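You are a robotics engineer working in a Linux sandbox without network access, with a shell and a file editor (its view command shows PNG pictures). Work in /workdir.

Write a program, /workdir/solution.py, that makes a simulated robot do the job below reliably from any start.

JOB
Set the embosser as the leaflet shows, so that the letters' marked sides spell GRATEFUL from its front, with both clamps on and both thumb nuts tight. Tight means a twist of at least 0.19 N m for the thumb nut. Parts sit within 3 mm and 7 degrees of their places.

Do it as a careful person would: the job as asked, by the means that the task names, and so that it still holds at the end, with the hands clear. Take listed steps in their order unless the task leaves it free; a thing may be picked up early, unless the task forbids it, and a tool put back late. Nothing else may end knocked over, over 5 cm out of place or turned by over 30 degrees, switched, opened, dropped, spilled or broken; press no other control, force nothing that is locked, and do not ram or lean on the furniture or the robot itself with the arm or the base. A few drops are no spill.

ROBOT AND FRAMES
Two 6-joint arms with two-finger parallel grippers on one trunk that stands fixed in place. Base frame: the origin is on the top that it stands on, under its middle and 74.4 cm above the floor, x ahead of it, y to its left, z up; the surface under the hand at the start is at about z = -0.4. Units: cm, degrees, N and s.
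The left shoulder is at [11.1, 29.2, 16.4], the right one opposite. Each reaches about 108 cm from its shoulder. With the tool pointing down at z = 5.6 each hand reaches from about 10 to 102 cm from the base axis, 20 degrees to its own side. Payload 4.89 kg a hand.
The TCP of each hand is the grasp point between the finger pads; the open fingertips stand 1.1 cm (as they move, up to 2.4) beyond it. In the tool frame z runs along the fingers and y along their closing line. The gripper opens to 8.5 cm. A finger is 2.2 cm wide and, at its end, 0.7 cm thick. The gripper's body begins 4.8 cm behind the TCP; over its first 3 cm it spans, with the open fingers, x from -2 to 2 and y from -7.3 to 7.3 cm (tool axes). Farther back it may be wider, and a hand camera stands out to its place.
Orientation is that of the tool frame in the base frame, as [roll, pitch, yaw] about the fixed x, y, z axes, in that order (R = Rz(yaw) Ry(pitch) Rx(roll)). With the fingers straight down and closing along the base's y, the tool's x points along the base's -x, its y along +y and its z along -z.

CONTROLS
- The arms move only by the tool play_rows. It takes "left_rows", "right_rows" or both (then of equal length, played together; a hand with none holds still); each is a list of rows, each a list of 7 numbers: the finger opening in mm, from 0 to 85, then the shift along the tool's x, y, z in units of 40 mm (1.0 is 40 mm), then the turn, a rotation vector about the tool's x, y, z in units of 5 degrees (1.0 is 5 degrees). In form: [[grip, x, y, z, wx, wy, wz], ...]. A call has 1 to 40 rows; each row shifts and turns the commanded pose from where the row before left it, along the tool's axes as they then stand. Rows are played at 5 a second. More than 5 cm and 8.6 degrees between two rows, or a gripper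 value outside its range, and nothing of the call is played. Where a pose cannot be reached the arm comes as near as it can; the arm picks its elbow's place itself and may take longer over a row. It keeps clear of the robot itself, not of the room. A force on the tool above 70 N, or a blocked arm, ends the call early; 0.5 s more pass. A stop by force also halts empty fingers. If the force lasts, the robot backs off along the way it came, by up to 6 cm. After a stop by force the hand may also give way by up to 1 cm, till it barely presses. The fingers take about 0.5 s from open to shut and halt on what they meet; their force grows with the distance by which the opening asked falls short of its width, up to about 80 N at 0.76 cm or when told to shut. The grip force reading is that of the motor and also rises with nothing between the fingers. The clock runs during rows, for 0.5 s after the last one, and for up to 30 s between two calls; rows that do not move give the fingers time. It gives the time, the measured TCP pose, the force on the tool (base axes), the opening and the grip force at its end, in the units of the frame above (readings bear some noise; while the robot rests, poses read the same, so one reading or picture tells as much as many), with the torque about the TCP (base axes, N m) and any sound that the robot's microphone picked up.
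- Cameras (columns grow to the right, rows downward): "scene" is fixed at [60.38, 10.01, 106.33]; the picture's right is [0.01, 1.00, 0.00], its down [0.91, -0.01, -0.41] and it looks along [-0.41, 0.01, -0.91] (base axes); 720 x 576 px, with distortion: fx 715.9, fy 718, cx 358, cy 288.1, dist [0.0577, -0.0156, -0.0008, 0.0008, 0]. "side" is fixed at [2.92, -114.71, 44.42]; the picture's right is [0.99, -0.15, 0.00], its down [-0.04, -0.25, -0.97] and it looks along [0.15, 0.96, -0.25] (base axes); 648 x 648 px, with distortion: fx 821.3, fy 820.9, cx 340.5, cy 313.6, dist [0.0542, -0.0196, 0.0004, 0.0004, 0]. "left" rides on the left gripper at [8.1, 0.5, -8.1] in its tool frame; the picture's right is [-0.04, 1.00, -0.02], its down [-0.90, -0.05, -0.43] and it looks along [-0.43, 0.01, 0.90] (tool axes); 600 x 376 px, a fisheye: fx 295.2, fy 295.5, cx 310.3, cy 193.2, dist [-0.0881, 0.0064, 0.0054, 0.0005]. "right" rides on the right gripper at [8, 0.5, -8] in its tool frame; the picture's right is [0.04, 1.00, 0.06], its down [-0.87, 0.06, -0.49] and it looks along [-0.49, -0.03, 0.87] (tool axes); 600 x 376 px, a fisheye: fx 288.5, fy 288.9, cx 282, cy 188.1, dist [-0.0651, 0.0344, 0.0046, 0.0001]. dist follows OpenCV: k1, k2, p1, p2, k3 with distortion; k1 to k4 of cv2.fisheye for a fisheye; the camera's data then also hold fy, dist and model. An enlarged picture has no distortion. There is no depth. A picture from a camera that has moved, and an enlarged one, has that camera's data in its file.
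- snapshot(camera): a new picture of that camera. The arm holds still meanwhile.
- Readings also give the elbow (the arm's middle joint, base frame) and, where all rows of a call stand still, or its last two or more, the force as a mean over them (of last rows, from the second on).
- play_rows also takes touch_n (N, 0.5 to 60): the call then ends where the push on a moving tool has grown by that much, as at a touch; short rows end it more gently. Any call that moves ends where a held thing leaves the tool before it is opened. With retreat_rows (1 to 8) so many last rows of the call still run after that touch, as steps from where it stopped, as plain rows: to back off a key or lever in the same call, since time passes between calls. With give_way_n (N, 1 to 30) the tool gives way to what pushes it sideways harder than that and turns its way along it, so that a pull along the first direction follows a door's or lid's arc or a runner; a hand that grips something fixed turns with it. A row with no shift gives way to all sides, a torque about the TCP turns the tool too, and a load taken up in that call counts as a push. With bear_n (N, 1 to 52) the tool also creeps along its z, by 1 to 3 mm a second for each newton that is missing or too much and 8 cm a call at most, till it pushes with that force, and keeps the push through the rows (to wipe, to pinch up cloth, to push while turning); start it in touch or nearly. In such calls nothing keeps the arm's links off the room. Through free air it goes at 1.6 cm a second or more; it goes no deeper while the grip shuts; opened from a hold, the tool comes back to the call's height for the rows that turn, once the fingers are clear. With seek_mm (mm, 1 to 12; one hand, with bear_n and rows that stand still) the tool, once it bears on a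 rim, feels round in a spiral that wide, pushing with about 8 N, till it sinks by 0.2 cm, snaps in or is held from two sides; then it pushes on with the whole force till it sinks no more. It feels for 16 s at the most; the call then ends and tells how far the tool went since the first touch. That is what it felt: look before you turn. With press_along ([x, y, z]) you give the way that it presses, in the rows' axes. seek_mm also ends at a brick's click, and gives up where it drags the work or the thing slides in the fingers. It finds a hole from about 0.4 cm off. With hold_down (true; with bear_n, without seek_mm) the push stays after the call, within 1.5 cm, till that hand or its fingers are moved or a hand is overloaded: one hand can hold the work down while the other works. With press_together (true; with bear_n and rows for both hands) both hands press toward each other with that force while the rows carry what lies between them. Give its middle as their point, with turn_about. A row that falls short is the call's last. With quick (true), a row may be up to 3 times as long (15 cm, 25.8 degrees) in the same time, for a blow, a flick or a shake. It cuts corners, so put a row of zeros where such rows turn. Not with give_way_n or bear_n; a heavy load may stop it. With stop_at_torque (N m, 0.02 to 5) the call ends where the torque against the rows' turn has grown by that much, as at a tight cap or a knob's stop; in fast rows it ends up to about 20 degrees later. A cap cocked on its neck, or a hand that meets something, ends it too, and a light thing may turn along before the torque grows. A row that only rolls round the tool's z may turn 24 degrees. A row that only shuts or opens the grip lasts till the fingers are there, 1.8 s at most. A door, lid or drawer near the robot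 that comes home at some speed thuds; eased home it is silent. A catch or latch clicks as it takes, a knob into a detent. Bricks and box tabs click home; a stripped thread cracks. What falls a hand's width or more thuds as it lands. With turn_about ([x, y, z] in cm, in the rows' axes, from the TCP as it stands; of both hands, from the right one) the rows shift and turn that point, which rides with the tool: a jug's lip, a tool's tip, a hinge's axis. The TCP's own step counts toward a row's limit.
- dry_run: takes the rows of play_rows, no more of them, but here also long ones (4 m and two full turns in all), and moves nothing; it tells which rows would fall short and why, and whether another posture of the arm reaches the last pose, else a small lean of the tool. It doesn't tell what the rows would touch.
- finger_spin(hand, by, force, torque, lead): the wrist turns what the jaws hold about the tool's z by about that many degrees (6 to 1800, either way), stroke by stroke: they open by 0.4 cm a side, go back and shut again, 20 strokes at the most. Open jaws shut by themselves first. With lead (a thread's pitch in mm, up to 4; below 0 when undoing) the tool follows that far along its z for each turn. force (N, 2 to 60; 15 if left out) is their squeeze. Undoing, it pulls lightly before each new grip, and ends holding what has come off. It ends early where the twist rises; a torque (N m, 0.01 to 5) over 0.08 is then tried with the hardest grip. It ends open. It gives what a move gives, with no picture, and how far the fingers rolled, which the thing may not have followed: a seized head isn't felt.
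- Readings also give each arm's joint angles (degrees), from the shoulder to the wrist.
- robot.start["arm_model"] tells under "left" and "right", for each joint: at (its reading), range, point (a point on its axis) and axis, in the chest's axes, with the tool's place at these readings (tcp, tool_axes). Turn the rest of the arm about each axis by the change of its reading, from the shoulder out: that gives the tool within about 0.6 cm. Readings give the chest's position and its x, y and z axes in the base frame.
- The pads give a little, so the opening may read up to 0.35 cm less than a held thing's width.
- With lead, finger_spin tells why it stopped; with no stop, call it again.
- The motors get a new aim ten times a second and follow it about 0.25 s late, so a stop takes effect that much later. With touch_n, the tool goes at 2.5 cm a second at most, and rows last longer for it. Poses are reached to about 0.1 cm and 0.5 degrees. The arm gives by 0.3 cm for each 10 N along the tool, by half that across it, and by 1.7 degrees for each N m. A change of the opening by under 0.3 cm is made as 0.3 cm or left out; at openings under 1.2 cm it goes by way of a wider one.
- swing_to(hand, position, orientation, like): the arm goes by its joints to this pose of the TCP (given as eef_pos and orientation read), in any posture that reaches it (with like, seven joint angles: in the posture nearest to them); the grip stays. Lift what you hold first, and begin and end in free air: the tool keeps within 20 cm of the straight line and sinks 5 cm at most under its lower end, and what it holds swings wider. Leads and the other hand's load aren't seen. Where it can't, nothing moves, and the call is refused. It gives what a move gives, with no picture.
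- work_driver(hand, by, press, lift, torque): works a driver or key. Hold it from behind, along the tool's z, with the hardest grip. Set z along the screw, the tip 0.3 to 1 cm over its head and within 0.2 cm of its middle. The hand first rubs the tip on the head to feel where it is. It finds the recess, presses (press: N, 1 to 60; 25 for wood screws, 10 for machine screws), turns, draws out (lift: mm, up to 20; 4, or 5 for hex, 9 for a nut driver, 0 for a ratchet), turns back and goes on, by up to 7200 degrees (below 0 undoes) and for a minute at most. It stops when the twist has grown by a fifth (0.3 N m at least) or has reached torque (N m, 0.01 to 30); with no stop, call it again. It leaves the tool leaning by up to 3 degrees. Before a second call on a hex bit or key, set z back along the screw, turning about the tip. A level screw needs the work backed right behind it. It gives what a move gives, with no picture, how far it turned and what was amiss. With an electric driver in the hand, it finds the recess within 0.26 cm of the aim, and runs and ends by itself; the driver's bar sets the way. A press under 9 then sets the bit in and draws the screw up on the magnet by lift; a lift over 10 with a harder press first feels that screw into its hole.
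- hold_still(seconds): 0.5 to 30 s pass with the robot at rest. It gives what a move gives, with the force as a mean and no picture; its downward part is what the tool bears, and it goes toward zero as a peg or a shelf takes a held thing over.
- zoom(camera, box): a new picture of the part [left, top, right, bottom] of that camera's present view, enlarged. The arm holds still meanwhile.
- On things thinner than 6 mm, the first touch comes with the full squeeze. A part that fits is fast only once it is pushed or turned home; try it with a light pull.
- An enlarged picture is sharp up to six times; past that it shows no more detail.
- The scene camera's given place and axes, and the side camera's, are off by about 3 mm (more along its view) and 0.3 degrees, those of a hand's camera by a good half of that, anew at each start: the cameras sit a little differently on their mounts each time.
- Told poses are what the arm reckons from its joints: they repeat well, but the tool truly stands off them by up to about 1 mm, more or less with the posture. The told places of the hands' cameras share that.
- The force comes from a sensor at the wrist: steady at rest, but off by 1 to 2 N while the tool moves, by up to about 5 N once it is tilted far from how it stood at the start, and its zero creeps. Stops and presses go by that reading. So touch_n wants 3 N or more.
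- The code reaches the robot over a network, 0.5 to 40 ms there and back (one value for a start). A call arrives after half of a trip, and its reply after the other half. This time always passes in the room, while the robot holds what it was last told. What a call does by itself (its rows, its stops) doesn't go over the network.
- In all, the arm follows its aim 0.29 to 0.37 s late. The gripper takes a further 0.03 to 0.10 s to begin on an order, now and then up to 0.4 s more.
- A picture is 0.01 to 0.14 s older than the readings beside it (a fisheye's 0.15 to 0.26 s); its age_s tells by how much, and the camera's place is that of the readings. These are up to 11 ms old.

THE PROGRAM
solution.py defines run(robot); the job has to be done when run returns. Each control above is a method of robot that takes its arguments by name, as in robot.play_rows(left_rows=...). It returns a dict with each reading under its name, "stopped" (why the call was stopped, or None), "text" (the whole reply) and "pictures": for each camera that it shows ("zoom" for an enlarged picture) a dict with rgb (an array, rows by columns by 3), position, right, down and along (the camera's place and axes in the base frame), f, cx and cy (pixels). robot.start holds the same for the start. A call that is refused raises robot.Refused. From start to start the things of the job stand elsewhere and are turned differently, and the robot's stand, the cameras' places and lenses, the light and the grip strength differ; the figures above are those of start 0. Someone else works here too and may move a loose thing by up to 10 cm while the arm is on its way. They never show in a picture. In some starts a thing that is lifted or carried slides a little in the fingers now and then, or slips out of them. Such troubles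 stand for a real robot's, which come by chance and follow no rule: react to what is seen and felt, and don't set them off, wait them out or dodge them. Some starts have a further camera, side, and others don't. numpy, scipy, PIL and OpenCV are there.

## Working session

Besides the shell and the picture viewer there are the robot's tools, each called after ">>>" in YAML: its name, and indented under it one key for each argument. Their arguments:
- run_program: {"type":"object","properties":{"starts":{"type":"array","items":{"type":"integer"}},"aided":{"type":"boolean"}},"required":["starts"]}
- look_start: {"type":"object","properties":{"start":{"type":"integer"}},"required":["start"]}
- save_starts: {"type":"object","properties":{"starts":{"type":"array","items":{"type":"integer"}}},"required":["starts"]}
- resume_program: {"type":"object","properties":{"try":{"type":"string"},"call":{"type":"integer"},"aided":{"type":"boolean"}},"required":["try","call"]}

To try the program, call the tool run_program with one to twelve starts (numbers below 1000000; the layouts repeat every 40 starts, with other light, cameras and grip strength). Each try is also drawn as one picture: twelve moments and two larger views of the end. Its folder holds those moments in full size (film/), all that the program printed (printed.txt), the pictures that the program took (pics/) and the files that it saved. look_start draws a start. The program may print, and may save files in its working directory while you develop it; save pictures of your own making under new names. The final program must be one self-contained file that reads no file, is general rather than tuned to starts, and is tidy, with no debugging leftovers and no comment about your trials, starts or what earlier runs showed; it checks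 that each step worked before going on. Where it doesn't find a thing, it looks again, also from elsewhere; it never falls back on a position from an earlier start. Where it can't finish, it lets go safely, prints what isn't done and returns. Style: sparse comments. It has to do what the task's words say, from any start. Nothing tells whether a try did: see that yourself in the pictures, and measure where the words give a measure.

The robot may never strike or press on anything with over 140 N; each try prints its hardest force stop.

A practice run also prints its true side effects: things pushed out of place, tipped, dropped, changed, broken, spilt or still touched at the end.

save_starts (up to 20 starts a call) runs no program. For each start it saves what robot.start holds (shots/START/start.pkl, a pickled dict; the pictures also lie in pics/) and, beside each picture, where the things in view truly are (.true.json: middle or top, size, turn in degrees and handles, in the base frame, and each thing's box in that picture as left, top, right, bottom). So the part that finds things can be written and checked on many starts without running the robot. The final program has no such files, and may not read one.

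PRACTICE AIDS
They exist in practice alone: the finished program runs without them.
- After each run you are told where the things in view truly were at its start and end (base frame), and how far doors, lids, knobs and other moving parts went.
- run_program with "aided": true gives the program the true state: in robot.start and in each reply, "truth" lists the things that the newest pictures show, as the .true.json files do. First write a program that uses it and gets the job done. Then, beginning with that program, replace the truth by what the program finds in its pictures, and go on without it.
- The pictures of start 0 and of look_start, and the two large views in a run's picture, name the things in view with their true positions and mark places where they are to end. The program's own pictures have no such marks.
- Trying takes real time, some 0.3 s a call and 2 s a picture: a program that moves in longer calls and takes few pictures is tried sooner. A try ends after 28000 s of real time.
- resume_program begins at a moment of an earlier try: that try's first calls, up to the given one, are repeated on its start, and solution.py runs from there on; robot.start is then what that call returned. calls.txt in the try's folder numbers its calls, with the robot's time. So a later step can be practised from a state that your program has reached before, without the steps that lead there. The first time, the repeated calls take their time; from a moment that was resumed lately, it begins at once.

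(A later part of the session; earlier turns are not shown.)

>>> run_program:
  starts: [8,6,3,1]

```text
start 8: the program ran to its end; ended at 1320 s after 858 calls; force stops 0; side effects: none; picture: runs/021_start8/film.png
truly, at the start (base frame, cm): letter g stamp middle [33.3, 22.0, 1.5], turned 42.0 degrees; letter r stamp middle [33.9, 27.9, 1.5], turned 124.0 degrees; letter a stamp middle [29.4, 22.5, 1.5], turned 77.0 degrees; letter t stamp middle [10.8, -18.4, 1.4], turned -3.0 degrees; letter e stamp middle [37.2, 35.8, 1.5], turned 152.0 degrees; letter f stamp middle [38.8, 23.1, 1.5], turned 12.0 degrees; letter u stamp middle [33.6, 34.9, 1.5], turned -56.0 degrees; letter l stamp middle [27.6, 35.2, 1.5], turned -84.0 degrees; end clamp middle [15.2, -20.4, 1.2], turned 32.0 degrees; end clamp middle [20.4, -20.1, 1.2], turned 74.0 degrees; thumb nut middle [10.2, -14.6, 0.7], turned -58.0 degrees; thumb nut middle [9.9, -23.5, 0.7], turned -49.0 degrees; leaflet middle [47.4, -15.0, 12.1], turned -105.0 degrees; pen pot middle [50.2, 47.9, 4.5], turned -176.0 degrees; letter p stamp middle [38.1, 29.1, 1.4], turned -88.0 degrees; type tray middle [32.9, 28.9, 0.2], turned -88.0 degrees
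truly, at the end (base frame, cm): letter g stamp middle [33.1, 4.4, 2.7], turned -101.0 degrees; letter r stamp middle [32.7, 2.6, 2.7], turned -101.0 degrees; letter a stamp middle [32.4, 0.7, 2.7], turned -101.0 degrees; letter t stamp middle [32.0, -1.1, 2.7], turned -101.0 degrees; letter e stamp middle [31.7, -2.7, 2.7], turned -102.0 degrees; letter f stamp middle [31.4, -4.3, 2.7], turned -101.0 degrees; letter u stamp middle [31.1, -5.9, 2.7], turned -101.0 degrees; letter l stamp middle [30.7, -7.5, 2.7], turned -101.0 degrees; end clamp middle [30.0, -10.9, 2.5], turned 79.0 degrees; end clamp middle [33.9, 8.1, 2.5], turned -101.0 degrees; thumb nut middle [34.1, 9.5, 3.0], turned -172.0 degrees; thumb nut middle [29.7, -12.5, 3.0], turned -162.0 degrees; leaflet middle [47.4, -15.0, 12.1], turned -105.0 degrees; clamp tray middle [15.6, -19.4, 0.1], turned -95.0 degrees
                                                                                                                                                                                                                                                                                                                                                                                                                                                                                                                                                                                                                                                                                                                                                                                                                                                                                                                                                                                                                                                                                                                                                                                                                                                                                                                                                                                                                                                                                                                                                               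                                                                                                                                                                                                                                                                                                                                                                                                                                                                                                                                                                                                                                                                                                                                                                                                                                                                                                                                                                                                        MISSING [] troubles 0 cpu 45

start 6: the program ran to its end; ended at 651 s after 1138 calls; force stops 0; side effects: none; picture: runs/021_start6/film.png
truly, at the start (base frame, cm): letter g stamp middle [12.7, 65.1, 1.3], turned 65.0 degrees; letter r stamp middle [11.2, 69.7, 1.3], turned 107.0 degrees; letter a stamp middle [8.6, 61.5, 1.3], turned 169.0 degrees; letter t stamp middle [26.7, 16.0, 1.3], turned -81.0 degrees; letter e stamp middle [12.5, 78.2, 1.3], turned -90.0 degrees; letter f stamp middle [17.1, 65.6, 1.3], turned -24.0 degrees; letter u stamp middle [7.4, 75.6, 1.3], turned 147.0 degrees; letter l stamp middle [4.8, 73.2, 1.3], turned 152.0 degrees; end clamp middle [31.0, 15.7, 1.1], turned -123.0 degrees; end clamp middle [36.8, 16.2, 1.1], turned 98.0 degrees; thumb nut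 middle [27.2, 21.8, 0.6], turned -35.0 degrees; thumb nut middle [25.7, 12.3, 0.6], turned -75.0 degrees; leaflet middle [44.5, 57.1, 11.9], turned -91.0 degrees; clamp tray middle [31.7, 17.0, 0.2], turned -93.0 degrees; new plate middle [33.3, -9.3, 1.8], turned -82.0 degrees; parts rest middle [29.9, -9.8, 0.4], turned -82.0 degrees
truly, at the end (base frame, cm): letter g stamp middle [12.7, 65.1, 1.3], turned 65.0 degrees; letter r stamp middle [11.2, 69.7, 1.3], turned 107.0 degrees; letter a stamp middle [8.6, 61.5, 1.3], turned 169.0 degrees; letter t stamp middle [26.7, 16.0, 1.3], turned -81.0 degrees; letter e stamp middle [12.5, 78.2, 1.3], turned -90.0 degrees; letter f stamp middle [17.1, 65.6, 1.3], turned -24.0 degrees; letter u stamp middle [7.4, 75.6, 1.3], turned 147.0 degrees; letter l stamp middle [4.8, 73.2, 1.3], turned 152.0 degrees; end clamp middle [31.0, 15.7, 1.1], turned -123.0 degrees; end clamp middle [36.8, 16.2, 1.1], turned 98.0 degrees; thumb nut middle [27.2, 21.8, 0.6], turned -35.0 degrees; thumb nut middle [25.7, 12.3, 0.6], turned -75.0 degrees; leather bracelet middle [-15.5, 99.6, 3.6], turned -82.0 degrees; bead jar middle [-1.9, 93.2, 4.7], turned -7.0 degrees; leather bracelet middle [-16.2, 104.4, 3.6], turned -82.0 degrees; leather bracelet middle [-16.9, 109.1, 3.6], turned -82.0 degrees
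                                                                                                                                                                                                                                                                                                                                                                                                                                                                                                                                                                                                                                                                                                                                                                                                                                                                                                                                                                                                                                                                                                                                                                                                                                                                                                                                                                                                                                                                                                                                                                                                                                                                                                                                                                                                                                                                                                                                                                                                                                                                                                                                                                                                                                                                                                                                                                                                       MISSING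 ['left clamp', 'letter G', 'letter R', 'letter A', 'letter T', 'letter E', 'letter F', 'letter U', 'letter L', 'right clamp', 'left thumb nut', 'right thumb nut'] troubles 0 cpu 74

start 3: the program did not end by itself; ended at 21633 s after 19655 calls; force stops 0; side effects: type nut0 is still touched; picture: runs/021_start3/film.png
truly, at the start (base frame, cm): letter g stamp middle [32.4, 23.3, 1.2], turned 68.0 degrees; letter r stamp middle [29.5, 29.0, 1.2], turned 125.0 degrees; letter a stamp middle [29.6, 21.0, 1.2], turned 68.0 degrees; letter t stamp middle [18.8, -29.8, 1.2], turned 14.0 degrees; letter e stamp middle [32.9, 34.9, 1.2], turned 1.0 degrees; letter f stamp middle [37.2, 24.9, 1.2], turned 120.0 degrees; letter u stamp middle [26.8, 33.5, 1.2], turned -40.0 degrees; letter l stamp middle [22.8, 30.6, 1.2], turned 98.0 degrees; end clamp middle [24.5, -29.0, 1.0], turned 106.0 degrees; end clamp middle [31.1, -29.7, 1.0], turned 143.0 degrees; thumb nut middle [19.5, -25.3, 0.5], turned 73.0 degrees; thumb nut middle [19.9, -36.0, 0.5], turned 74.0 degrees; bead jar middle [55.2, -36.3, 4.4], turned -42.0 degrees; leaflet middle [58.4, 2.3, 13.0], turned -108.0 degrees; bead jar middle [44.5, 38.0, 4.4], turned -174.0 degrees; letter p stamp middle [34.7, 30.4, 1.1], turned -59.0 degrees
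truly, at the end (base frame, cm): letter g stamp middle [33.3, 2.1, 2.3], turned -101.0 degrees; letter r stamp middle [32.9, 0.3, 2.3], turned -101.0 degrees; letter a stamp middle [32.6, -1.5, 2.3], turned -101.0 degrees; letter t stamp middle [32.2, -3.2, 2.3], turned -101.0 degrees; letter e stamp middle [32.0, -4.8, 2.3], turned -101.0 degrees; letter f stamp middle [31.7, -6.2, 2.3], turned -101.0 degrees; letter u stamp middle [31.5, -7.7, 2.3], turned -101.0 degrees; letter l stamp middle [31.1, -9.2, 2.3], turned -101.0 degrees; end clamp middle [33.9, 5.6, 2.1], turned -101.0 degrees; end clamp middle [30.5, -12.6, 2.1], turned 79.0 degrees; thumb nut middle [34.2, 7.0, 2.5], turned -144.0 degrees; thumb nut middle [19.9, -36.0, 0.5], turned 74.0 degrees; letter k stamp middle [26.0, 25.2, 1.1], turned -59.0 degrees; type tray middle [30.3, 27.8, -0.1], turned -59.0 degrees; letter p stamp middle [34.7, 30.4, 1.1], turned -59.0 degrees; leaflet middle [58.4, 2.3, 13.0], turned -108.0 degrees
4 0.19/4 0.16/4 0.13/4   seated 26 -0.099 [3.2, 1.6, -0.7] 2.56 20058.4
-0.12/4 -0.03/4 -0.19/4 -0.13/4 -0.03/4 0.02/4 0.07/4 0.16/4 0.17/4 0.18/4 0.16/4 0.12/4 0.11/4 0.15/4 0.06/4 0.05/4 0.05/4 -0.01/4 -0.03/4 -0.00/4 -0.06/4 -0.01/4 -0.15/4 -0.07/4 -0.02/4 0.05/4 0.13/4 0.21/4 0.20/4 0.16/4 0.16/4 0.13/4 0.08/4   seated 27 -0.131 [3.3, 1.2, -0.5] 2.56 20244.8
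-0.06/4 -0.08/4 -0.17/4 -0.08/4 -0.03/4 0.10/4 0.10/4 0.15/4 0.18/4 0.15/4 0.10/4 0.10/4 0.10/4 0.15/4 0.09/4 0.02/4 0.05/4 0.02/4 0.01/4 -0.02/4 -0.03/4 -0.12/4 -0.11/4 -0.05/4 0.00/4 0.03/4 0.14/4 0.16/4 0.21/4 0.17/4 0.12/4 0.17/4 0.12/4   seated 28 -0.1 [3.0, 1.0, -0.5] 2.56 20430.8
-0.08/4 -0.07/4 -0.18/4 -0.10/4 -0.02/4 0.07/4 0.15/4 0.22/4 0.22/4 0.17/4 0.14/4 0.13/4 0.12/4 0.14/4 0.12/4 0.14/4 0.07/4 -0.01/4 0.02/4 -0.02/4 -0.07/4 -0.07/4 -0.10/4 -0.07/4 0.00/4 0.09/4 0.12/4 0.16/4 0.22/4 0.18/4 0.19/4 0.13/4 0.16/4   seated 29 -0.131 [3.2, 1.0, -0.2] 2.56 20617.0
-0.07/4 -0.09/4 -0.13/4 -0.10/4 -0.05/4 0.06/4 0.10/4 0.18/4 0.19/4 0.16/4 0.15/4 0.13/4 0.12/4 0.12/4 0.12/4 0.05/4 0.02/4 0.00/4 -0.01/4 -0.07/4 -0.01/4 -0.15/4 -0.14/4 -0.09/4 0.04/4 0.09/4 0.13/4 0.20/4 0.21/4 0.19/4 0.16/4 0.14/4 0.11/4   seated 30 -0.09 [3.0, 0.6, -0.5] 2.56 20803.1
-0.03/4 -0.09/4 -0.15/4 -0.07/4 0.06/4 0.11/4 0.15/4 0.18/4 0.21/4 0.20/4 0.18/4 0.13/4 0.14/4 0.10/4 0.08/4 0.07/4 0.11/4 0.05/4 -0.02/4 -0.00/4 -0.06/4 -0.05/4 -0.12/4 -0.04/4 0.02/4 0.09/4 0.16/4 0.22/4 0.22/4 0.18/4 0.17/4 0.15/4 0.11/4   seated 31 0.02 [3.3, 0.6, -0.9] 2.56 20989.3
-0.13/4 -0.11/4 -0.14/4 -0.11/4 -0.02/4 0.05/4 0.11/4 0.17/4 0.18/4 0.18/4 0.14/4 0.09/4 0.04/4 0.08/4 0.09/4 0.04/4 0.02/4 -0.02/4 -0.08/4 -0.03/4 -0.03/4 -0.07/4 -0.20/4 -0.07/4 0.03/4 0.08/4 0.10/4 0.17/4 0.18/4 0.13/4 0.11/4 0.12/4 0.09/4   seated 32 -0.12 [3.0, 0.9, -1.3] 2.56 21175.4
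-0.02/4 -0.13/4 -0.16/4 -0.07/4 0.02/4 0.03/4 0.09/4 0.20/4 0.17/4 0.16/4 0.13/4 0.10/4 0.13/4 0.12/4 0.05/4 0.11/4 0.06/4 0.02/4 0.04/4 -0.02/4 -0.08/4 -0.16/4 -0.09/4 -0.06/4 0.01/4 0.06/4 0.14/4 0.19/4 0.19/4 0.17/4 0.16/4 0.14/4 0.14/4   seated 33 -0.01 [2.5, 1.9, -1.4] 2.56 21361.4
-0.02/4 -0.05/4 -0.18/4 -0.05/4 -0.01/4 0.03/4 0.14/4 0.15/4 0.21/4 0.19/4 0.18/4 0.16/4 0.17/4 0.12/4 0.11/4 0.10/4 0.05/4 0.05/4 -0.01/4 0.00/4 -0.02/4 -0.13/4 -0.10/4 -0.09/4 -0.00/4 0.08/4 0.12/4 0.20/4 0.19/4 0.17/4 0.18/4 0.17/4 0.16/4   seated 34 0.01 [1.8, 1.5, -1.1] 2.56 21547.6
-0.03/4 -0.13/4 -0.15/4 -0.04/4 -0.03/4 0.07/4 0.09/4 0.17/4 0.22/4 0.16/4 0.14/4 0.12/4 0.13/4 0.11/4 0.08/4

start 1: the program ran to its end; ended at 2295 s after 1770 calls; force stops 0; side effects: none; picture: runs/021_start1/film.png
truly, at the start (base frame, cm): letter g stamp middle [38.2, 27.9, 1.0], turned 13.0 degrees; letter r stamp middle [38.7, 34.3, 1.0], turned 5.0 degrees; letter a stamp middle [31.6, 29.1, 1.0], turned 156.0 degrees; letter t stamp middle [13.6, -19.0, 1.0], turned -156.0 degrees; letter e stamp middle [43.7, 38.9, 1.0], turned 17.0 degrees; letter f stamp middle [43.2, 27.9, 1.0], turned 37.0 degrees; letter u stamp middle [39.8, 40.3, 1.0], turned 106.0 degrees; letter l stamp middle [34.3, 38.5, 1.0], turned 89.0 degrees; end clamp middle [18.9, -19.8, 0.7], turned -141.0 degrees; end clamp middle [24.8, -21.5, 0.7], turned 85.0 degrees; thumb nut middle [15.5, -14.2, 0.2], turned 32.0 degrees; thumb nut middle [13.5, -24.5, 0.2], turned -50.0 degrees; leaflet middle [58.1, -5.2, 13.3], turned -94.0 degrees; pen pot middle [51.6, 52.5, 4.1], turned -142.0 degrees; letter p stamp middle [43.3, 32.8, 1.0], turned -99.0 degrees; type tray middle [38.2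, 33.6, -0.3], turned -99.0 degrees
truly, at the end (base frame, cm): letter g stamp middle [33.6, 8.9, 2.2], turned -99.0 degrees; letter r stamp middle [33.4, 7.1, 2.2], turned -99.0 degrees; letter a stamp middle [33.1, 5.2, 2.2], turned -98.0 degrees; letter t stamp middle [32.8, 3.3, 2.2], turned -99.0 degrees; letter e stamp middle [32.5, 1.7, 2.2], turned -99.0 degrees; letter f stamp middle [32.4, 0.2, 2.2], turned -99.0 degrees; letter u stamp middle [32.1, -1.4, 2.2], turned -99.0 degrees; letter l stamp middle [31.8, -3.0, 2.2], turned -100.0 degrees; end clamp middle [31.4, -6.5, 2.0], turned 81.0 degrees; end clamp middle [34.2, 12.6, 2.0], turned -99.0 degrees; thumb nut middle [31.1, -8.0, 2.5], turned 147.0 degrees; thumb nut middle [34.4, 14.0, 2.5], turned -82.0 degrees; leaflet middle [58.1, -5.2, 13.3], turned -94.0 degrees; clamp tray middle [18.9, -19.8, -0.3], turned -100.0 degrees
                                                                                                                                                                                                                                                                                                                                                                                                                                                                                                                                                                                                                                                                                                                                                                                                                                                                                                                                                                                                                                                                                                                                                                                                                                                                                                                                                                                                                                                                                                                                        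                                                                                                                                                                                                                                                                                                                                                                                                                                                                                                                                                                                                                                                                                                                                                                                                                                                                                                                                                                                                                               MISSING [] troubles 2 cpu 48
```

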